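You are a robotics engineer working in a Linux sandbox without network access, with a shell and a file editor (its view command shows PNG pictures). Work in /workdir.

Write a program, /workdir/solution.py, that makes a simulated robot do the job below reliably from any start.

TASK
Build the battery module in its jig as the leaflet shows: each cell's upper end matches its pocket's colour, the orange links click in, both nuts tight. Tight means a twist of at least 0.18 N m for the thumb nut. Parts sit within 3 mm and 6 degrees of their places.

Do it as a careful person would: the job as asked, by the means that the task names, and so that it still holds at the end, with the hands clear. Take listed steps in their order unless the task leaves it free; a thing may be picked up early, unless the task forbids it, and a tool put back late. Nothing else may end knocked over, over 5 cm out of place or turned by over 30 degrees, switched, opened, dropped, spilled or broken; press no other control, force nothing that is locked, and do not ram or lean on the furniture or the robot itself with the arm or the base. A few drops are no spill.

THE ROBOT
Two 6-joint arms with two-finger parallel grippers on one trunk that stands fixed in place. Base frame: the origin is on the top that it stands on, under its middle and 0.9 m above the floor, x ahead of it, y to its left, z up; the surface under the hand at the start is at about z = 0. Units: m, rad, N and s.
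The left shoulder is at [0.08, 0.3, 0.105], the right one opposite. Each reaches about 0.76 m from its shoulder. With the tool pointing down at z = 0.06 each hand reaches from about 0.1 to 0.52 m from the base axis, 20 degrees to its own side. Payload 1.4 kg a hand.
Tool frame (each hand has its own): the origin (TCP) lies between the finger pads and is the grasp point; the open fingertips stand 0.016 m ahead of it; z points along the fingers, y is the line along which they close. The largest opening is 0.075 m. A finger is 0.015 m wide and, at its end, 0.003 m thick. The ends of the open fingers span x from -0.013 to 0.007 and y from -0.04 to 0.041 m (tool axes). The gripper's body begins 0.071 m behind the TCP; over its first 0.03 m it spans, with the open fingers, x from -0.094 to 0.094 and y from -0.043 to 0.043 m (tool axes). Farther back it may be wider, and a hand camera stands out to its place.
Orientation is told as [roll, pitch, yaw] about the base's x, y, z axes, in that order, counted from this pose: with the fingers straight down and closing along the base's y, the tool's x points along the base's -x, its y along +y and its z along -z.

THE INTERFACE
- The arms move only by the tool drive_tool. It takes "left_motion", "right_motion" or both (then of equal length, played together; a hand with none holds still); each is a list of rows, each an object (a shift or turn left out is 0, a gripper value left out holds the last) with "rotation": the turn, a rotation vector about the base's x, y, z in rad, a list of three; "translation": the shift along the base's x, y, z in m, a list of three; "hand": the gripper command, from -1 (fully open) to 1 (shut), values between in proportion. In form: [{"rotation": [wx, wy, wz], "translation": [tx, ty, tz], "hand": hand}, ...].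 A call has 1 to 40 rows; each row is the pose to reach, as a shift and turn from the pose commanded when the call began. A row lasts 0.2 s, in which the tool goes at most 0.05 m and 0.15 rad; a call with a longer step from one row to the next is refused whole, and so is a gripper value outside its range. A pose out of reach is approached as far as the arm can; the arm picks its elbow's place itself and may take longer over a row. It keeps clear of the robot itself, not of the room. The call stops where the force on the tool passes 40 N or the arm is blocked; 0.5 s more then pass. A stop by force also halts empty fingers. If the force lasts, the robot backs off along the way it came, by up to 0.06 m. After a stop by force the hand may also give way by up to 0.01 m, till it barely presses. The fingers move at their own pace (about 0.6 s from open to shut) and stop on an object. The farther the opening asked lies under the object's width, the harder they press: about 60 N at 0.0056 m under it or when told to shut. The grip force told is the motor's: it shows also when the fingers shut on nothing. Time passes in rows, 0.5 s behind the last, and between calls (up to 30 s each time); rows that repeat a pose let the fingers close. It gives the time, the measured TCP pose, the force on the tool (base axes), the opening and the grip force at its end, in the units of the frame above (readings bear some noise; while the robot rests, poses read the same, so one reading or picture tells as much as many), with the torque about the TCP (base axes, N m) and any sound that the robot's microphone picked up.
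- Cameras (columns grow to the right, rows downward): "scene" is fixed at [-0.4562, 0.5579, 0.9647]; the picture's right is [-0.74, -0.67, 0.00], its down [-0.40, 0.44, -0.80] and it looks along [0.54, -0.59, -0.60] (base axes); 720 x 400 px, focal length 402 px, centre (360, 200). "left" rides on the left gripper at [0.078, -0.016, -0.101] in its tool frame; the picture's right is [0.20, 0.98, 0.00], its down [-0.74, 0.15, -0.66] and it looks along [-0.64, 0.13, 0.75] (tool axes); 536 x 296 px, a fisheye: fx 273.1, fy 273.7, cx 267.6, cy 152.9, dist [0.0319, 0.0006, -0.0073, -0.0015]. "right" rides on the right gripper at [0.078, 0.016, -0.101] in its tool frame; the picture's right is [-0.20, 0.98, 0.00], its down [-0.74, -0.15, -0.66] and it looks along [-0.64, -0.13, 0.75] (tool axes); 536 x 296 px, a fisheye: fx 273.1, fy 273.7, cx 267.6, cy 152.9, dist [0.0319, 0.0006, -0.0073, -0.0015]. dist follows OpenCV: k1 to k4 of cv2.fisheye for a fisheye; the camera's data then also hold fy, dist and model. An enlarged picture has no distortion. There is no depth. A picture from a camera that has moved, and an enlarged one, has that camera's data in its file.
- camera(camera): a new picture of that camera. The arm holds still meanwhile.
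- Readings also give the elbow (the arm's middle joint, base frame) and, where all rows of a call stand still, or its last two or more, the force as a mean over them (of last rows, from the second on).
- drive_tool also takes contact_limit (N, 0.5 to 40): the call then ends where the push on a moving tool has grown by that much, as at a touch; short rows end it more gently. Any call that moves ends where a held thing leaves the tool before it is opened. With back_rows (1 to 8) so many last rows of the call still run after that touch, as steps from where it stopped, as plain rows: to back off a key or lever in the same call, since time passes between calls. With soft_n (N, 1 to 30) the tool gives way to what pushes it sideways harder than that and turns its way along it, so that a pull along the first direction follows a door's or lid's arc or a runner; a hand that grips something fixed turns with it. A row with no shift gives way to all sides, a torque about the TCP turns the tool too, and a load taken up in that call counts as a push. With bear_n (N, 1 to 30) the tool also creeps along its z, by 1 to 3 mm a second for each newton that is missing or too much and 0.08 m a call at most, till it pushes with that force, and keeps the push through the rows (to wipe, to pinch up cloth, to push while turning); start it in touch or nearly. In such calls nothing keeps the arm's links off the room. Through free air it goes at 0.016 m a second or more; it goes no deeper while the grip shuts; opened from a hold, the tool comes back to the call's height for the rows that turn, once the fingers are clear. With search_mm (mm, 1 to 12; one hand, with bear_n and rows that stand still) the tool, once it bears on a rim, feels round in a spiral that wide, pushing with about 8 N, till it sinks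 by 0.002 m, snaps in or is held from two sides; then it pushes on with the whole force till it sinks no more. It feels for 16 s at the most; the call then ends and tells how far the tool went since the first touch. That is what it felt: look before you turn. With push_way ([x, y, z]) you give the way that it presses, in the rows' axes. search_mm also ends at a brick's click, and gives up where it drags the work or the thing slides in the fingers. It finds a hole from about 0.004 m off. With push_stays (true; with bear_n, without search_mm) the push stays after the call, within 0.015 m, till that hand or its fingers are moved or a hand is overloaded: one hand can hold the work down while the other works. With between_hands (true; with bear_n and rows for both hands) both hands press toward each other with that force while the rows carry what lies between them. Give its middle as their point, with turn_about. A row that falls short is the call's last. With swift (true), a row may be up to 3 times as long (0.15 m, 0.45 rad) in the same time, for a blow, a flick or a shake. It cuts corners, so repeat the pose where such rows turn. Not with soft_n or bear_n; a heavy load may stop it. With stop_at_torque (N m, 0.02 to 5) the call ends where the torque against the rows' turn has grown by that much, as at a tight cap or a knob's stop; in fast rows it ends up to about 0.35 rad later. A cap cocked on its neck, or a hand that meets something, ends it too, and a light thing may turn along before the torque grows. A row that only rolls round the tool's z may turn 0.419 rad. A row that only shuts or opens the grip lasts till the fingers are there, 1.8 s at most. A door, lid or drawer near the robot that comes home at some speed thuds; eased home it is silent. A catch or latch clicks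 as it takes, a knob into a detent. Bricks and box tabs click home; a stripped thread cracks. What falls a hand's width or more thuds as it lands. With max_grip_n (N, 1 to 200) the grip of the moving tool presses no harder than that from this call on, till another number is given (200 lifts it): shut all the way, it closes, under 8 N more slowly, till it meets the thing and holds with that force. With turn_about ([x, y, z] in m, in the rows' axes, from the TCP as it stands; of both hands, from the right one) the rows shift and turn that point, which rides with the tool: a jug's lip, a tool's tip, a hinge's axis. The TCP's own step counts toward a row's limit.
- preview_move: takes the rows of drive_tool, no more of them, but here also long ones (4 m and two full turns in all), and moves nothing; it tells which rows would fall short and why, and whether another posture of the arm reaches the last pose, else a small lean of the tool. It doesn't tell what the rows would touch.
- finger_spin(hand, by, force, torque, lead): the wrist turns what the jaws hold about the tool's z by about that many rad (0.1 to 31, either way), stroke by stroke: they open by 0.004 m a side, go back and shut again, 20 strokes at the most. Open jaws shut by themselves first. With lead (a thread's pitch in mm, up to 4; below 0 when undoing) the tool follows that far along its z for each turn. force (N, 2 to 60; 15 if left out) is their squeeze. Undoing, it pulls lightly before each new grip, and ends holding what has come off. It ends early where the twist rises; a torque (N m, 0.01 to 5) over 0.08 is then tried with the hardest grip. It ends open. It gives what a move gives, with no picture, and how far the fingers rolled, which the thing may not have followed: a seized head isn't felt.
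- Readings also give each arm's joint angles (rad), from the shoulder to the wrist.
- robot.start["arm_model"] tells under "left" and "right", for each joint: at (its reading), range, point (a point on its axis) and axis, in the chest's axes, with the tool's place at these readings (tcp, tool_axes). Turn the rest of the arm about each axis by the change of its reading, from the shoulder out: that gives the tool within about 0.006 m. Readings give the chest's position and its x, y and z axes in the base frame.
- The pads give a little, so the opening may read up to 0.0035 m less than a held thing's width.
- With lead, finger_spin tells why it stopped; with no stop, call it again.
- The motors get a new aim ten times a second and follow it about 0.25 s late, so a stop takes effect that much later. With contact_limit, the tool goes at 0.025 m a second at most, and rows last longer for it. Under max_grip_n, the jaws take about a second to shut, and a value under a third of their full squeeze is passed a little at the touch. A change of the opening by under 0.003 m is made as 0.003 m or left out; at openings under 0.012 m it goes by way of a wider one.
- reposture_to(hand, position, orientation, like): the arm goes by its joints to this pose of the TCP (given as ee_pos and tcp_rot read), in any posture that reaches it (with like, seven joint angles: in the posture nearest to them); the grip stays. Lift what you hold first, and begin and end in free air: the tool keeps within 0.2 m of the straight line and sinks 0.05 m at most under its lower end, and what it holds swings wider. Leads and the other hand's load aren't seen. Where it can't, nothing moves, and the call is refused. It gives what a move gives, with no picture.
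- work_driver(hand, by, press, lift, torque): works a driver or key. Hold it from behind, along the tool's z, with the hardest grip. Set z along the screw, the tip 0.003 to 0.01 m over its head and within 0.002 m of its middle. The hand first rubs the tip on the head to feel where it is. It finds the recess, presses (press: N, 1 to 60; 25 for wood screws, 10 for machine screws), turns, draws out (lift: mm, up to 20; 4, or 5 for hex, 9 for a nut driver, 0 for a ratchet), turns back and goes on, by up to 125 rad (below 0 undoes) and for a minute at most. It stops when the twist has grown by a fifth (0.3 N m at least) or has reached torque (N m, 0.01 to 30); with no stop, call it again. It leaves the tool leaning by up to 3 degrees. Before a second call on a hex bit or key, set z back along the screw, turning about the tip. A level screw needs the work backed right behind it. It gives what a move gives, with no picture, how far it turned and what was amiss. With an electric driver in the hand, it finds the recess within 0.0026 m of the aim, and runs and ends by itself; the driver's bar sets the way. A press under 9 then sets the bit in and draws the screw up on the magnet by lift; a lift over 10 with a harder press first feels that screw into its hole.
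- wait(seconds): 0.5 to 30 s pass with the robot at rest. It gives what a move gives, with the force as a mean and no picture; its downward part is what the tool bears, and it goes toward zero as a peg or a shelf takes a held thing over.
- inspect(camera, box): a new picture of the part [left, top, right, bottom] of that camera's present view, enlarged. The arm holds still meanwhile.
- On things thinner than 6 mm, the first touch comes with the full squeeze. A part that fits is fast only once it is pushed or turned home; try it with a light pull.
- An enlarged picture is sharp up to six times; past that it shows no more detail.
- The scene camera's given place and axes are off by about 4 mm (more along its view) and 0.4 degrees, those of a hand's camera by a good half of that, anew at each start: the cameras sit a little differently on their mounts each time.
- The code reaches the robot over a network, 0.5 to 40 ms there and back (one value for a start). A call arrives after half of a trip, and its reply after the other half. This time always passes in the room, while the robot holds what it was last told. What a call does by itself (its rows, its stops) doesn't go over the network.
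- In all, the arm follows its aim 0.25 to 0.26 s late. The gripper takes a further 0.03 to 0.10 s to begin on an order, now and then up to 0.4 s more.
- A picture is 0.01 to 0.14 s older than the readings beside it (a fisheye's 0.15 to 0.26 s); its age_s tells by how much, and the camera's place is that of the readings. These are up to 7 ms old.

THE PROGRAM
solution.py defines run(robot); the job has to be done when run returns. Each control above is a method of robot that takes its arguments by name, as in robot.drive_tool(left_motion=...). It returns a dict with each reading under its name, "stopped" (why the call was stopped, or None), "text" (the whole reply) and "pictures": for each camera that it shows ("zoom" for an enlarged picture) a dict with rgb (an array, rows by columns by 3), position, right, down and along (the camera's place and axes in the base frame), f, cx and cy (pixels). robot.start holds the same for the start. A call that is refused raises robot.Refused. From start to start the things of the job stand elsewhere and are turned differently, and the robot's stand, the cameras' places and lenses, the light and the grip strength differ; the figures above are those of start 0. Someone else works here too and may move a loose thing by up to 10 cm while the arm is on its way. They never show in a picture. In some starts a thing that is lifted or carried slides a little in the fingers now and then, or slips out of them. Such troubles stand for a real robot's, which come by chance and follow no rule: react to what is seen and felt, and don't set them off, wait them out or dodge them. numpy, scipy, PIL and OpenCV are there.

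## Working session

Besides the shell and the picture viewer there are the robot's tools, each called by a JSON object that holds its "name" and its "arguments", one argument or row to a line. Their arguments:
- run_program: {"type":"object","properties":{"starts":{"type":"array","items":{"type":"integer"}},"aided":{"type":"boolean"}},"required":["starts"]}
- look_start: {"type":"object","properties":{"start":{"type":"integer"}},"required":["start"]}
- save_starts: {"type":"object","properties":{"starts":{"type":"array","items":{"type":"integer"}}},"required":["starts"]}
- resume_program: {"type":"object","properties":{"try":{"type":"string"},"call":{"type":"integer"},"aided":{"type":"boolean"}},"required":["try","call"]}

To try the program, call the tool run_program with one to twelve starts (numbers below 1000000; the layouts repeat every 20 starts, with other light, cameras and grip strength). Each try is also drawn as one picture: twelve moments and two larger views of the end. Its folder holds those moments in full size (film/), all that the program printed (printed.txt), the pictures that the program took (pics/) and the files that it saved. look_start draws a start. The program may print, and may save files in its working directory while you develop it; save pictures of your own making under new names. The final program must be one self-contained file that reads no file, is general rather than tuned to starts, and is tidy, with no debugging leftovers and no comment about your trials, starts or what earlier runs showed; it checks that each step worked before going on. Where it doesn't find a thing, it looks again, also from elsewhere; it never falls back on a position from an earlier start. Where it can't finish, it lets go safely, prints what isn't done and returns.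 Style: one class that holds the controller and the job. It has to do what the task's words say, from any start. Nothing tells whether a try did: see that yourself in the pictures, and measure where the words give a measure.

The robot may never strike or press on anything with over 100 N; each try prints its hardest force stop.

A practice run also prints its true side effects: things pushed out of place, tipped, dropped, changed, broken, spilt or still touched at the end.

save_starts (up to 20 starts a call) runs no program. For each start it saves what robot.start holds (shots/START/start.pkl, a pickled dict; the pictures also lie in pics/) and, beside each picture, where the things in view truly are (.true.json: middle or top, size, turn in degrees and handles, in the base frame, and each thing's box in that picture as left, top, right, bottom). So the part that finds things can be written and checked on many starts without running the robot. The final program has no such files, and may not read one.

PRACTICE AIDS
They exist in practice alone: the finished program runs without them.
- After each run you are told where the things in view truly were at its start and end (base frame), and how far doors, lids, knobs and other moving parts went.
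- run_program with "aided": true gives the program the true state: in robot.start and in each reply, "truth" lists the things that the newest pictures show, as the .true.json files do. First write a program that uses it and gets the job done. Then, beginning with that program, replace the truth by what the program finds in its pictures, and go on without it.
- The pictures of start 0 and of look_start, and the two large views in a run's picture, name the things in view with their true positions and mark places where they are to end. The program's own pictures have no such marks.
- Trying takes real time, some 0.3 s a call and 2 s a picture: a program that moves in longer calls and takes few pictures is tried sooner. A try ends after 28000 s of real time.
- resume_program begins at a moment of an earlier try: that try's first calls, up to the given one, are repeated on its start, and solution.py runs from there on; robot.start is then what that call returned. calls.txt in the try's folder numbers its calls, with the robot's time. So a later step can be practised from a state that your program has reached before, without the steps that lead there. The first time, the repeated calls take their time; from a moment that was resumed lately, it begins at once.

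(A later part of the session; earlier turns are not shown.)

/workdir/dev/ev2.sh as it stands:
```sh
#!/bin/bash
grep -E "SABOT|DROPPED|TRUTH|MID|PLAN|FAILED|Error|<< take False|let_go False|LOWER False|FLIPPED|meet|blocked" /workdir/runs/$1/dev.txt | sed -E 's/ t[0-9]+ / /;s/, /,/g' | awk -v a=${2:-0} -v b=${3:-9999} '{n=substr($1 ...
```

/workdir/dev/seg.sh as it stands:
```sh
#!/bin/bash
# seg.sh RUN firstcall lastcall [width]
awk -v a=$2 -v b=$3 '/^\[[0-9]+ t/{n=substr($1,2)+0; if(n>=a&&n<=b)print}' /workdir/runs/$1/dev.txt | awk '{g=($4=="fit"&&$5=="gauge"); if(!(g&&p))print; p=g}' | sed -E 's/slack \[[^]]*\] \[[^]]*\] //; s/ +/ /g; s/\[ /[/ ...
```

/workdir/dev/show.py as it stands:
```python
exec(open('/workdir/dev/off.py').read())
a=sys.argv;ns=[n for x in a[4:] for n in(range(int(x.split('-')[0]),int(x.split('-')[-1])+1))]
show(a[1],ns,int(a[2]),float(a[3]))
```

{"name": "run_program", "arguments": {
  "starts": [6,9,114,31],
  "aided": true
}}

```text
start 6: the program ran to its end; ended at 571 s after 345 calls; force stops 0; side effects: none; picture: runs/043_start6/film.png
truly, at the start (base frame, m): module cell middle [0.284, 0.401, 0.045], turned -90.0 degrees; module cell middle [0.284, 0.329, 0.045], turned -90.0 degrees; module cell middle [0.284, 0.365, 0.045], turned -90.0 degrees; module cell middle [0.284, 0.293, 0.045], turned -90.0 degrees; module cell middle [0.284, 0.257, 0.045], turned -90.0 degrees; module cell middle [0.328, 0.401, 0.045], turned -90.0 degrees; module cell middle [0.328, 0.329, 0.045], turned -90.0 degrees; module cell middle [0.328, 0.365, 0.045], turned -90.0 degrees; module cell middle [0.328, 0.293, 0.045], turned -90.0 degrees; module cell middle [0.328, 0.257, 0.045], turned -90.0 degrees; upper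 cell holder middle [0.356, 0.127, 0.018], turned -90.0 degrees; protection board middle [0.386, 0.329, 0.023], turned -90.0 degrees; module lid middle [0.382, -0.214, 0.026], turned -90.0 degrees; cell link middle [0.286, -0.132, 0.019], turned -90.0 degrees; cell link middle [0.286, -0.17, 0.019], turned -90.0 degrees; cell link middle [0.286, -0.208, 0.019], turned -90.0 degrees
truly, at the end (base frame, m): module cell middle [0.284, 0.401, 0.045], turned -90.0 degrees; module cell middle [0.284, 0.329, 0.045], turned -90.0 degrees; module cell middle [0.24, 0.183, 0.05], turned -92.0 degrees; module cell middle [0.284, 0.293, 0.045], turned -90.0 degrees; module cell middle [0.117, 0.316, 0.009], turned -26.0 degrees; module cell middle [0.328, 0.401, 0.045], turned -90.0 degrees; module cell middle [0.24, 0.127, 0.05], turned -91.0 degrees; module cell middle [0.328, 0.365, 0.045], turned -90.0 degrees; module cell middle [0.239, 0.072, 0.05], turned -61.0 degrees; module cell middle [0.328, 0.257, 0.045], turned -90.0 degrees; upper cell holder middle [0.356, 0.127, 0.018], turned -90.0 degrees; protection board middle [0.386, 0.329, 0.023], turned -90.0 degrees; module lid middle [0.382, -0.214, 0.026], turned -90.0 degrees; cell link middle [0.286, -0.132, 0.019], turned -90.0 degrees; cell link middle [0.286, -0.17, 0.019], turned -90.0 degrees; cell link middle [0.286, -0.208, 0.019], turned -90.0 degrees
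r 103; r 88; r 87; FAILED r 341 the left hand does not get where it is sent; KeyError: 'end'
cpu 85 pics 129

start 9: the program ran to its end; ended at 318 s after 246 calls; force stops 0; side effects: none; picture: runs/043_start9/film.png
truly, at the start (base frame, m): module cell middle [0.284, 0.401, 0.045], turned -90.0 degrees; module cell middle [0.284, 0.329, 0.045], turned -90.0 degrees; module cell middle [0.284, 0.365, 0.045], turned -90.0 degrees; module cell middle [0.284, 0.293, 0.045], turned -90.0 degrees; module cell middle [0.284, 0.257, 0.045], turned -90.0 degrees; module cell middle [0.328, 0.401, 0.045], turned -90.0 degrees; module cell middle [0.328, 0.329, 0.045], turned -90.0 degrees; module cell middle [0.328, 0.365, 0.045], turned -90.0 degrees; module cell middle [0.328, 0.293, 0.045], turned -90.0 degrees; module cell middle [0.328, 0.257, 0.045], turned -90.0 degrees; upper cell holder middle [0.356, 0.127, 0.018], turned -90.0 degrees; protection board middle [0.386, 0.329, 0.023], turned -90.0 degrees; module lid middle [0.382, -0.214, 0.026], turned -90.0 degrees; cell link middle [0.286, -0.132, 0.019], turned -90.0 degrees; cell link middle [0.286, -0.17, 0.019], turned -90.0 degrees; cell link middle [0.286, -0.208, 0.019], turned -90.0 degrees
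truly, at the end (base frame, m): module cell middle [0.261, -0.017, 0.045], turned -150.0 degrees; module cell middle [0.284, 0.329, 0.045], turned -90.0 degrees; module cell middle [0.24, 0.183, 0.05], turned -90.0 degrees; module cell middle [0.284, 0.293, 0.045], turned -90.0 degrees; module cell middle [0.24, 0.072, 0.05], turned -90.0 degrees; module cell middle [0.328, 0.401, 0.045], turned -90.0 degrees; module cell middle [0.239, 0.127, 0.05], turned -94.0 degrees; module cell middle [0.328, 0.365, 0.045], turned -90.0 degrees; module cell middle [0.326, 0.007, 0.021], turned -159.0 degrees; module cell middle [0.328, 0.257, 0.045], turned -90.0 degrees; upper cell holder middle [0.356, 0.127, 0.018], turned -90.0 degrees; protection board middle [0.386, 0.329, 0.023], turned -90.0 degrees; module lid middle [0.382, -0.214, 0.026], turned -90.0 degrees; cell link middle [0.286, -0.132, 0.019], turned -90.0 degrees; cell link middle [0.286, -0.17, 0.019], turned -90.0 degrees; cell link middle [0.286, -0.208, 0.019], turned -90.0 degrees
r 45; FAILED r 236 the red cell cannot be set down; KeyError: 'end'
cpu 18 pics 70

start 114: the program ran to its end; ended at 801 s after 470 calls; force stops 0; side effects: none; picture: runs/043_start114/film.png
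truly, at the start (base frame, m): module cell middle [0.284, 0.401, 0.045], turned -90.0 degrees; module cell middle [0.284, 0.329, 0.045], turned -90.0 degrees; module cell middle [0.284, 0.365, 0.045], turned -90.0 degrees; module cell middle [0.284, 0.293, 0.045], turned -90.0 degrees; module cell middle [0.284, 0.257, 0.045], turned -90.0 degrees; module cell middle [0.328, 0.401, 0.045], turned -90.0 degrees; module cell middle [0.328, 0.329, 0.045], turned -90.0 degrees; module cell middle [0.328, 0.365, 0.045], turned -90.0 degrees; module cell middle [0.328, 0.293, 0.045], turned -90.0 degrees; module cell middle [0.328, 0.257, 0.045], turned -90.0 degrees; upper cell holder middle [0.356, 0.127, 0.018], turned -90.0 degrees; protection board middle [0.386, 0.329, 0.023], turned -90.0 degrees; module lid middle [0.382, -0.214, 0.026], turned -90.0 degrees; cell link middle [0.286, -0.132, 0.019], turned -90.0 degrees; cell link middle [0.286, -0.17, 0.019], turned -90.0 degrees; cell link middle [0.286, -0.208, 0.019], turned -90.0 degrees
truly, at the end (base frame, m): module cell middle [0.272, 0.1, 0.05], turned -46.0 degrees; module cell middle [0.284, 0.329, 0.045], turned -90.0 degrees; module cell middle [0.24, 0.183, 0.05], turned -90.0 degrees; module cell middle [0.284, 0.293, 0.045], turned -90.0 degrees; module cell middle [0.073, 0.02, 0.009], turned -173.0 degrees; module cell middle [0.328, 0.401, 0.045], turned -90.0 degrees; module cell middle [0.24, 0.128, 0.05], turned -90.0 degrees; module cell middle [0.328, 0.365, 0.045], turned -90.0 degrees; module cell middle [0.24, 0.072, 0.05], turned -59.0 degrees; module cell middle [0.328, 0.257, 0.045], turned -90.0 degrees; upper cell holder middle [0.356, 0.127, 0.018], turned -90.0 degrees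; protection board middle [0.386, 0.329, 0.023], turned -90.0 degrees; module lid middle [0.382, -0.214, 0.026], turned -90.0 degrees; cell link middle [0.286, -0.132, 0.019], turned -90.0 degrees; cell link middle [0.286, -0.17, 0.019], turned -90.0 degrees; cell link middle [0.286, -0.208, 0.019], turned -90.0 degrees
r 103; r 84; r 89; r 88; FAILED r 469 no red cell could be taken; KeyError: 'end'
cpu 132 pics 183

start 31: the program ran to its end; ended at 1676 s after 1081 calls; force stops 0; side effects: none; picture: runs/043_start31/film.png
truly, at the start (base frame, m): module cell middle [0.284, 0.401, 0.045], turned -90.0 degrees; module cell middle [0.284, 0.329, 0.045], turned -90.0 degrees; module cell middle [0.284, 0.365, 0.045], turned -90.0 degrees; module cell middle [0.284, 0.293, 0.045], turned -90.0 degrees; module cell middle [0.284, 0.257, 0.045], turned -90.0 degrees; module cell middle [0.328, 0.401, 0.045], turned -90.0 degrees; module cell middle [0.328, 0.329, 0.045], turned -90.0 degrees; module cell middle [0.328, 0.365, 0.045], turned -90.0 degrees; module cell middle [0.328, 0.293, 0.045], turned -90.0 degrees; module cell middle [0.328, 0.257, 0.045], turned -90.0 degrees; upper cell holder middle [0.356, 0.127, 0.018], turned -90.0 degrees; protection board middle [0.386, 0.329, 0.023], turned -90.0 degrees; module lid middle [0.382, -0.214, 0.026], turned -90.0 degrees; cell link middle [0.286, -0.132, 0.019], turned -90.0 degrees; cell link middle [0.286, -0.17, 0.019], turned -90.0 degrees; cell link middle [0.286, -0.208, 0.019], turned -90.0 degrees
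truly, at the end (base frame, m): module cell middle [0.272, 0.155, 0.05], turned 161.0 degrees; module cell middle [0.273, 0.071, 0.05], turned 35.0 degrees; module cell middle [0.273, 0.099, 0.05], turned -44.0 degrees; module cell middle [0.24, 0.154, 0.05], turned -93.0 degrees; module cell middle [0.239, 0.071, 0.05], turned -116.0 degrees; module cell middle [0.353, 0.313, 0.021], turned 0.0 degrees; module cell middle [0.24, 0.183, 0.05], turned 168.0 degrees; module cell middle [0.273, 0.127, 0.05], turned -89.0 degrees; module cell middle [0.24, 0.127, 0.05], turned 156.0 degrees; module cell middle [0.24, 0.099, 0.05], turned 2.0 degrees; upper cell holder middle [0.356, 0.127, 0.018], turned -90.0 degrees; protection board middle [0.387, 0.329, 0.023], turned -90.0 degrees; module lid middle [0.382, -0.214, 0.026], turned -90.0 degrees; cell link middle [0.286, -0.132, 0.019], turned -90.0 degrees; cell link middle [0.286, -0.17, 0.019], turned -90.0 degrees; cell link middle [0.286, -0.208, 0.019], turned -90.0 degrees
r 604; r 81; b 90; b 72; FAILED b 1080 no blue cell could be taken; KeyError: 'end'
cpu 226 pics 369
```

```bash
cd /workdir; for r in 043_start6 043_start9 043_start114 043_start31; do echo == $r; dev/ev2.sh $r 0 9999 200 | grep -v "raise \|Traceback"; done
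```

```text
== 043_start6
[69 p28] SABOTAGE red cell 0 5 insert_cell
[71 p28] DROPPED {'red cell'} [279. 208. 225.]
[335 p129] TRUTH [([288,325,45],-90,180),([288,289,45],-90,180),([121,312,9],-26,90),([332,397,45],-90,180),([332,361,45],-90,180),([332,253,45],-90,180)]
[335 p129] MID [121. 318.   7.]
[335 p129] PLAN red cell [136,347,8,91,0,-26] ('left',[117,310,17,0,-1,64],([274,-31,21,90,0,-60],[237,-52,31,0,0,30])) 0.9
[337 p129]     l 25 [155.1 271.9  99.2] [ 0.4 -0.7 18.2] slack [0. 0. 0.] [0. 0. 0.] F [-0.2,0.9,-1.2]  w 74.9 0.1  stopped in row 18 (left hand): the arm was blocked (arm near the robot's body); the 
[338 p129]     l 9 [152.7 275.8  99.8] [ 0.2 -0.9 22.3] slack [0. 0. 0.] [0. 0. 0.] F [-0.4,-0.3,1.1]  w 74.9 0.0   ["left hand out of reach,approached as far as the arm can: row 2 (row 2: the arm wou
[339 p129]     l 9 [152.7 275.8  99.8] [ 0.2 -0.9 22.3] slack [0. 0. 0.] [0. 0. 0.] F [0.4,-0.6,0.6]  w 74.9 0.0   ["left hand out of reach,approached as far as the arm can: row 1 (row 1: the arm woul
[340 p129]     l 9 [152.6 275.8  99.8] [ 0.2 -0.9 22.3] slack [0. 0. 0.] [0. 0. 0.] F [0.5,-1.1,0.4]  w 74.9 0.1   ["left hand out of reach,approached as far as the arm can: row 1 (row 1: the arm woul
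[341 p129]     l 9 [152.6 275.8  99.8] [ 0.2 -0.9 22.3] slack [0. 0. 0.] [0. 0. 0.] F [1.4,-0.7,1.0]  w 74.9 0.0   ["left hand out of reach,approached as far as the arm can: row 1 (row 1: the arm woul
RuntimeError: the left hand does not get where it is sent
[342 p129]     l 3 [151.5 276.  100.1] [ 0.4 -0.6 22.5] slack [0. 0. 0.] [0. 0. 0.] F [-0.6,-1.0,-0.2]  w 74.9 0.0   ["left hand out of reach,approached as far as the arm can: row 1 (row 1: the arm wo
[343 p129]     l 3 [151.5 276.2 102.1] [ 0.4 -0.7 22.5] slack [0. 0. 0.] [0. 0. 0.] F [-0.5,-0.2,-0.8]  w 74.9 0.1   ["left hand out of reach,approached as far as the arm can: row 1 (row 1: the arm wo
KeyError: 'end'
== 043_start9
[91 p29] SABOTAGE red cell 7 12 insert_cell
[93 p29] DROPPED {'red cell'} [240. 125. 201.]
[96 p31] TRUTH [([284,328,45],-90,180),([284,292,45],-90,180),([328,400,45],-90,180),([328,364,45],-90,180),([266,98,40],-156,90),([328,256,45],-90,180)]
[96 p31] MID [267. 100.  41.]
[96 p31] PLAN red cell [253,129,41,90,0,25] None 0.0
[96 p31] PLAN ROOM None
[120 p37] TRUTH [([284,328,45],-90,180),([284,292,45],-90,180),([328,400,45],-90,180),([328,364,45],-90,180),([269,97,40],-160,90),([328,256,45],-90,180)]
[120 p37] MID [267. 100.  41.]
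[120 p37] PLAN red cell [253,129,41,90,0,25] None 0.0
[120 p37] PLAN ROOM None
[146 p43] TRUTH [([284,329,45],-90,180),([284,293,45],-90,180),([328,401,45],-90,180),([328,365,45],-90,180),([269,98,40],-160,90),([328,257,45],-90,180)]
[146 p43] MID [267. 100.  41.]
[146 p43] PLAN red cell [253,129,41,90,0,25] None 0.0
[146 p43] PLAN ROOM None
[192 p53] TRUTH [([283,327,45],-90,180),([283,291,45],-90,180),([327,399,45],-90,180),([327,363,45],-90,180),([268,96,40],-159,90),([327,255,45],-90,180)]
[192 p53] MID [267. 100.  41.]
[192 p53] PLAN red cell [253,129,41,90,0,25] ('left',[269,101,51,0,15,26],([259,-111,21,90,0,-144],[238,-87,31,0,15,-144])) 0.8
RuntimeError: the red cell cannot be set down
KeyError: 'end'
== 043_start114
[60 p23] SABOTAGE red cell 2 7 insert_cell
[62 p23] DROPPED {'red cell'} [241.  74. 177.]
RuntimeError: no red cell could be taken
KeyError: 'end'
== 043_start31
[105 p37] SABOTAGE red cell 4 9 insert_cell
[107 p37] DROPPED {'red cell'} [254. 127. 105.]
[643 p250] TRUTH [([298,329,45],-90,180),([298,293,45],-90,180),([342,401,45],-90,180),([342,365,45],-90,180),([342,257,45],-90,180)]
[643 p250] MID [256. 129.  49.]
[643 p250] PLAN red cell [256,129,17,0,0,0] ('left',[256,129,78,0,0,-45],None) 0.0
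[761 p279] SABOTAGE red cell 2 7 insert_cell
[763 p279] DROPPED {'red cell'} [287. 158. 121.]
[778 p286] TRUTH [([299,330,45],-90,180),([299,294,45],-90,180),([343,402,45],-90,180),([343,366,45],-90,180),([343,258,45],-90,180)]
[778 p286] MID [287. 157.  50.]
[778 p286] PLAN red cell [287,157,18,0,0,0] ('left',[287,157,79,0,0,0],None) 0.0
[873 p310] SABOTAGE blue cell 3 8 insert_cell
[875 p310] DROPPED {'red cell','blue cell'} [255. 156. 109.]
[890 p317] TRUTH [([299,329,45],-90,180),([255,155,50],-90,180),([343,401,45],-90,180),([343,365,45],-90,180),([255,99,50],2,180)]
[890 p317] MID [255. 156.  50.]
[890 p317] PLAN blue cell [255,156,18,0,0,0] ('left',[255,156,79,0,0,-90],None) 0.0
[954 p333] SABOTAGE blue cell 1 6 insert_cell
[956 p333] DROPPED {'red cell','blue cell'} [287.  72. 190.]
[958 p334] TRUTH [([287,70,50],-135,180),([254,154,50],-93,180),([342,401,45],-90,180),([342,365,45],-90,180),([254,99,50],2,180)]
[958 p334] MID [289.  71.  50.]
[958 p334] PLAN blue cell [289,71,17,0,0,0] ('left',[288,69,78,0,-15,68],None) 0.0
[1049 p356] SABOTAGE blue cell 5 10 insert_cell
[1051 p356] DROPPED {'red cell','blue cell'} [303. 250. 222.]
[1054 p358] TRUTH [([288,72,50],35,180),([255,155,50],-93,180),([368,314,21],0,90),([288,128,50],-89,180),([255,100,50],2,180)]
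[1054 p358] MID [368. 318.  25.]
[1054 p358] PLAN blue cell [368,285,26,92,0,-180] ('left',[363,318,34,-2,-30,1],([280,-69,21,90,0,-132],[253,-51,30,0,-30,48])) 1.0
[1061 p361] << take False
[1064 p363] TRUTH [([288,72,50],35,180),([255,155,50],-93,180),([370,314,21],0,90),([288,128,50],-89,180),([255,100,50],2,180)]
[1064 p363] MID [367. 317.  25.]
[1064 p363] PLAN blue cell [368,285,25,91,0,-179] ('left',[368,297,34,0,1,91],([335,-18,21,90,0,-72],[324,-22,31,0,0,-162])) 0.8
[1077 p367] << take False
[1080 p369] TRUTH [([288,72,50],35,180),([255,155,50],-93,180),([371,314,21],0,90),([288,128,50],-89,180),([255,100,50],2,180)]
[1080 p369] MID [368. 317.  24.]
[1080 p369] PLAN blue cell [368,285,25,91,0,-180] None 0.8
[1080 p369] PLAN ROOM None
RuntimeError: no blue cell could be taken
KeyError: 'end'
```

```bash
cd /workdir; seg(){ awk -v a=$2 -v b=$3 '{n=substr($1,2)+0} n>=a && n<=b' runs/$1/dev.txt | sed -E 's/ t[0-9]+ / /;s/, /,/g;s/ +/ /g;s/\[ /[/g' | sed -E 's/slack (\[[^]]*\]) \[[^]]*\]/s\1/' | cut -c1-${4:-150}; }; declare -f seg > /tmp/seg.sh; seg 043_start9 146 236 | grep -v "fit refine\|TRUTH" | awk 'NR<=8 || /<<|>>|gauge|LOWER|noticed|PLAN|track/ || substr($1,2)+0>205' | head -100
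```

```text
[146 p43] fit track 46 0.96 d [0.2 -0.7 -0.5] [-0. 0. -0.]
[146 p43] << let_go True
[146 p43] << insert_cell True
[146 p43] >> survey 
[146 p43] << survey 
[146 p43] MID [267. 100. 41.]
[146 p43] PLAN red cell [253,129,41,90,0,25] None 0.0
[146 p43] PLAN ROOM None
[146 p43] >> take left red cell
[149 p44] noticed red(282,406,-0) blu(282,299,-0) blu(282,334,-0) blu(326,406,0) blu(326,370,-0) pro(384,335,-1)
[152 p45] fit track 48 1.0 d [0.5 -1.2 -0.4] [-0. 0. -0.]
[155 p46] fit track 48 1.0 d [0.1 -1.1 -0.6] [0. -0. 0.]
[158 p46] << take True
[158 p46] >> insert_cell
[162 p47] fit gauge 70 1.0 d [-0.5 0.7 -0.7] [1.2 1.5 0. ]
[184 p51] >> set_down left
[187 p52] fit gauge 69 0.97 d [0.8 0.4 1.5] [1.1 -2.1 0. ]
[187 p52] noticed lin(287,-138,1) thu(224,-142,-0)
[190 p53] fit gauge 71 1.0 d [0.3 0.3 0.6] [0. 0. -0.]
[192 p53] << set_down 
[192 p53] << insert_cell False
[192 p53] >> survey 
[192 p53] << survey 
[192 p53] PLAN red cell [253,129,41,90,0,25] ('left',[269,101,51,0,15,26],([259,-111,21,90,0,-144],[238,-87,31,0,15,-144])) 0.8
[192 p53] >> shift red cell left
[192 p53] >> take left red cell
[196 p55] noticed red(262,-17,-0) red(256,128,30)ASTRAY[91,0,22] upp(356,127,0)
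[199 p56] fit track 69 0.91 d [-1.4 0.6 -0.3] [0. 0. -0.5]
[201 p57] fit track 70 0.88 d [-0.8 -1. -0. ] [0. 0. -0.]
[204 p58] fit track 55 0.81 d [-0.1 -0.7 -0.2] [0. 0. 0.2]
[206 p58] l 6 [268.4 97.1 77.3] [1.5 14.8 21.5] s[-0.6 0.2 2.3] F [0.7,-0.4,-1.7] w 64.3 26.6 
[206 p58] << take True
[206 p58] >> set_down left
[207 p58] l 6 [269.1 96.3 171.9] [-7.2 9.5 19.9] s[-0.9 0.8 2.8] F [0.3,0.1,-1.2] w 64.3 26.6 
[208 p58] l 27 [238. -85.4 118.5] [4.6 13.4 -142.9] s[0.3 -0.8 0.4] F [-0.3,1.9,-0.5] w 64.3 26.4 
[209 p59] fit gauge 43 0.93 d [0.3 0.5 0.2] [0.3 0.2 -0. ]
[209 p59] noticed red(261,-20,6) lin(286,-138,1) lin(286,-178,1)
[210 p59] l 5 [237.5 -87.4 45. ] [0.4 14.5 -144.1] s[0.4 0.6 -1. ] F [-1.7,3.7,-0.2] w 64.3 26.2 
[211 p59] l 6 [237.6 -88. 35.5] [0.9 14.7 -144. ] s[0.3 1.2 -10.4] F [0.6,-4.5,4.3] w 64.3 25.5 
[212 p60] fit gauge 45 0.98 d [0. 0. 0.] [0.2 0.1 0. ]
[213 p60] l 5 [237.8 -87.7 121.5] [5.5 13.1 -143.2] s[-0.2 -0.2 3.5] F [0.1,1.0,-0.5] w 64.3 27.0 
[214 p60] l 4 [238.4 -87. 122.4] [5.6 13.4 -143.2] s[-0.5 0.3 3.3] F [0.0,-2.1,0.4] w 64.3 26.5 
[215 p61] fit gauge 44 0.96 d [-0.1 -0. 0. ] [-0.1 -0.2 -0. ]
[215 p61] noticed red(261,-20,6) lin(286,-138,1) lin(286,-178,0)
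[216 p61] l 5 [237.2 -87.1 45.6] [0.7 14.5 -144.2] s[0.8 0.3 -1.6] F [-0.5,-0.1,0.0] w 64.3 26.8 
[217 p61] l 7 [237.1 -87.9 35.4] [1.1 14.8 -143.9] s[0.9 1.1 -10.4] F [-1.4,2.1,1.9] w 64.3 26.4 
[218 p62] fit gauge 45 0.98 d [0. 0. 0.] [0.1 0.1 0. ]
[219 p62] l 6 [237.8 -88.7 121.3] [5.5 13.3 -143.1] s[-0.7 0.9 4. ] F [0.6,-0.2,0.3] w 64.3 26.4 
[220 p62] l 4 [238.4 -87.2 123.1] [5.4 13.4 -143. ] s[-0.4 0.5 3. ] F [0.9,-2.2,-0.3] w 64.3 26.5 
[221 p63] fit gauge 46 1.0 d [-0. -0. 0.1] [-0.1 -0.1 -0. ]
[221 p63] noticed red(261,-19,6) lin(286,-137,2) lin(287,-217,1)
[222 p63] l 5 [237.4 -87. 45.1] [0.5 14.5 -144.1] s[0.6 0.2 -1.2] F [-0.3,0.6,-0.8] w 64.3 26.4 
[223 p63] l 7 [237.8 -88.3 35.1] [1.4 14.5 -144. ] s[0.2 1.5 -10.2] F [0.1,-1.8,3.9] w 64.3 26.1 
[224 p64] fit gauge 45 0.98 d [-0. -0. -0.] [0.1 0.1 -0. ]
[225 p64] l 5 [237.5 -87.9 122.9] [5.5 13.2 -143. ] s[0.3 -0.3 1.7] F [-0.1,0.8,-1.2] w 64.3 26.1 
[226 p64] l 4 [237.8 -87.3 123.2] [5.4 13.2 -143. ] s[0.2 0.7 2.3] F [-0.1,-2.2,0.0] w 64.3 26.0 
[227 p65] fit gauge 45 0.98 d [-0. -0. 0.1] [-0.3 -0.2 0. ]
[227 p65] noticed red(261,-19,1) lin(285,-137,1) lin(287,-178,1)
[228 p65] l 5 [237.1 -87.1 45.4] [0.3 14.7 -144.1] s[0.9 0.4 -1.4] F [-0.2,-0.2,-0.4] w 64.3 26.4 
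[229 p65] l 7 [237.1 -87.7 35.6] [0.7 15.1 -144.2] s[0.9 0.9 -10.6] F [0.3,-3.7,4.6] w 64.3 26.7 
[230 p66] fit gauge 44 0.96 d [0. 0. 0.1] [0.2 0.1 -0. ]
[231 p66] l 5 [238. -88.1 116.9] [4.9 14. -143.4] s[-0.9 0.6 3. ] F [0.1,0.0,-1.2] w 64.3 26.6 
[232 p66] l 4 [238.4 -87. 120.2] [5. 13.8 -143. ] s[-0.4 0.3 0.1] F [-0.2,1.0,-1.6] w 64.3 26.0 
[233 p67] fit gauge 45 0.98 d [-0.1 -0. 0. ] [-0.2 -0.2 -0. ]
[233 p67] noticed red(261,-18,1) lin(287,-137,2) lin(287,-177,0)
[234 p67] l 5 [237.1 -86.7 45.7] [0.1 14.6 -144.1] s[0.9 -0.1 -1.7] F [-0.4,2.9,-1.4] w 64.3 26.5 
[235 p67] l 7 [237.7 -88.4 35.6] [0.7 14.6 -144. ] s[0.3 1.6 -10.6] F [-0.8,-5.4,4.3] w 64.3 26.2 
[236 p68] fit gauge 45 0.98 d [0. 0.1 -0. ] [0.2 0.2 0. ]
[236 p68] FAILED Traceback (most recent call last):
[236 p68] >> set_down left
```

```bash
cd /workdir; . /tmp/seg.sh; seg 043_start31 1052 1080 | grep -v TRUTH; python3 dev/show.py 043_start31 4 0.85 356 357 359 360 364 365 366 368
```

```text
[1052 p356] l 5 [322.5 242.5 170.9] [1.9 -0.3 -89.9] s[0.2 -2.2 -2.9] F [3.2,-2.3,2.4] w 74.9 0.0 
[1054 p358] fit scrutinise 69 0.86 d [0.1 -0. -1.5] [2.7 0.6 0.7]
[1054 p358] noticed blu(368,285,14)ASTRAY[92,0,-180] upp(373,132,1)
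[1054 p358] << survey 
[1054 p358] MID [368. 318. 25.]
[1054 p358] PLAN blue cell [368,285,26,92,0,-180] ('left',[363,318,34,-2,-30,1],([280,-69,21,90,0,-132],[253,-51,30,0,-30,48])) 1.0
[1054 p358] >> shift blue cell left
[1054 p358] >> take left blue cell
[1055 p358] l 16 [361.2 317.4 167.7] [0.2 -3.8 0.8] s[1.4 0.6 0.1] F [-1.3,0.1,-0.8] w 74.9 0.0 
[1056 p359] noticed pro(398,335,1)
[1057 p360] fit track 51 0.64 d [0.2 0.1 1.1] [0.1 0.2 2. ]
[1058 p360] l 9 [340.8 316.5 73.6] [-1.8 -29.2 2.9] s[-0.7 1.7 -0.5] F [2.2,0.2,-0.1] w 74.9 0.1 
[1059 p360] l 2 [339. 318. 72.2] [-2.1 -29.2 3.2] s[0.2 2. 0.3] F [0.3,-0.2,0.5] w 74.9 0.1 
[1060 p361] fit track 38 0.5 d [-3.1 -0.2 -1. ] [-0. -0. -2.]
[1060 p361] fit track 40 0.53 d [-1.4 0.1 -3.2] [2.2 0.1 -0.6]
[1061 p361] l 12 [362.1 318.1 167.5] [-0.4 -3.8 3.2] s[-0.6 -0.2 0.3] F [-1.5,0.2,-1.0] w 74.9 0.1 
[1061 p361] << take False
[1061 p361] << shift 
[1061 p361] >> survey 
[1062 p361] l 16 [388.8 277. 167.8] [3. -0.4 -89.7] s[-0.9 0.6 0.1] F [1.1,0.0,0.7] w 74.9 0.1 
[1064 p363] fit scrutinise 68 0.87 d [0.4 0.1 0.8] [-0.1 0. 0.3]
[1064 p363] noticed blu(368,285,13)ASTRAY[91,0,-179]
[1064 p363] << survey 
[1064 p363] MID [367. 317. 25.]
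[1064 p363] PLAN blue cell [368,285,25,91,0,-179] ('left',[368,297,34,0,1,91],([335,-18,21,90,0,-72],[324,-22,31,0,0,-162])) 0.8
[1064 p363] >> shift blue cell left
[1064 p363] >> take left blue cell
[1065 p363] l 29 [366.8 296.6 167.5] [-1.7 0.3 90.1] s[0.7 0.2 0.3] F [-0.6,0.4,-0.6] w 74.9 0.0 
[1067 p365] fit scrutinise 59 0.74 d [1. 0.4 -1.4] [0.3 3.4 -0. ]
[1067 p365] noticed blu(369,285,8)ASTRAY[89,-3,-179] pro(399,333,2)
[1068 p365] l 9 [369.2 295.7 76.8] [-0.1 -1.2 90.9] s[0. -0.3 -2.2] F [-5.2,0.3,-1.2] w 26.9 0.0 
[1069 p365] l 2 [369.8 295.8 75.1] [-0. -1.5 91. ] s[-0.5 -0.8 -2.7] F [-0.7,1.0,-0.6] w 26.9 0.1 
[1070 p366] fit track 84 0.88 d [-0.5 -0.1 -0.8] [0. 0. -0.]
[1071 p366] l 4 [368.3 296.7 53.6] [-0.2 -1.5 91. ] s[0.4 -0.9 -1.7] F [-0.8,0.4,1.5] w 26.9 0.1 
[1072 p366] l 2 [368.8 295.7 52.1] [-0.1 -1.3 91. ] s[0.4 -0.8 -2.1] F [-0.8,-0.5,0.3] w 26.9 0.1 
[1073 p367] fit track 71 0.77 d [0.3 0.8 -0.4] [-0. -0. 0.]
[1074 p367] l 4 [369.2 295.7 43.7] [-1. -0.8 90.7] s[-0.2 1.4 -15.1] F [0.1,0.6,9.4] w 26.9 0.4 
[1075 p367] l 2 [369.3 295.3 43.2] [-1. -0.7 90.6] s[-0.5 3.2 -29.8] F [-1.1,1.1,19.2] w 26.9 0.9 
[1076 p367] l 2 [368.7 295.3 40.3] [-0.2 -0.5 90.6] s[-0.2 5. -41.9] F [-4.7,2.6,26.4] w 26.9 1.4 
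[1077 p367] l 15 [369.4 297. 166.2] [-1.7 -0. 91. ] s[-0.2 -0.6 1.6] F [-0.7,-0.1,-1.9] w 26.9 0.1 
[1077 p367] << take False
[1077 p367] << shift 
[1077 p367] >> survey 
[1078 p367] l 29 [389.8 277.7 169. ] [2.4 -0.1 -90. ] s[-0.7 -0.2 -1.2] F [0.8,0.1,0.9] w 74.9 0.0 
[1080 p369] fit scrutinise 59 0.76 d [0.9 -0.1 -2.6] [0.8 -0. 0. ]
[1080 p369] noticed blu(368,285,13)ASTRAY[91,0,-180]
[1080 p369] << survey 
[1080 p369] MID [368. 317. 24.]
[1080 p369] PLAN blue cell [368,285,25,91,0,-180] None 0.8
[1080 p369] PLAN ROOM None
[1080 p369] FAILED Traceback (most recent call last):
```

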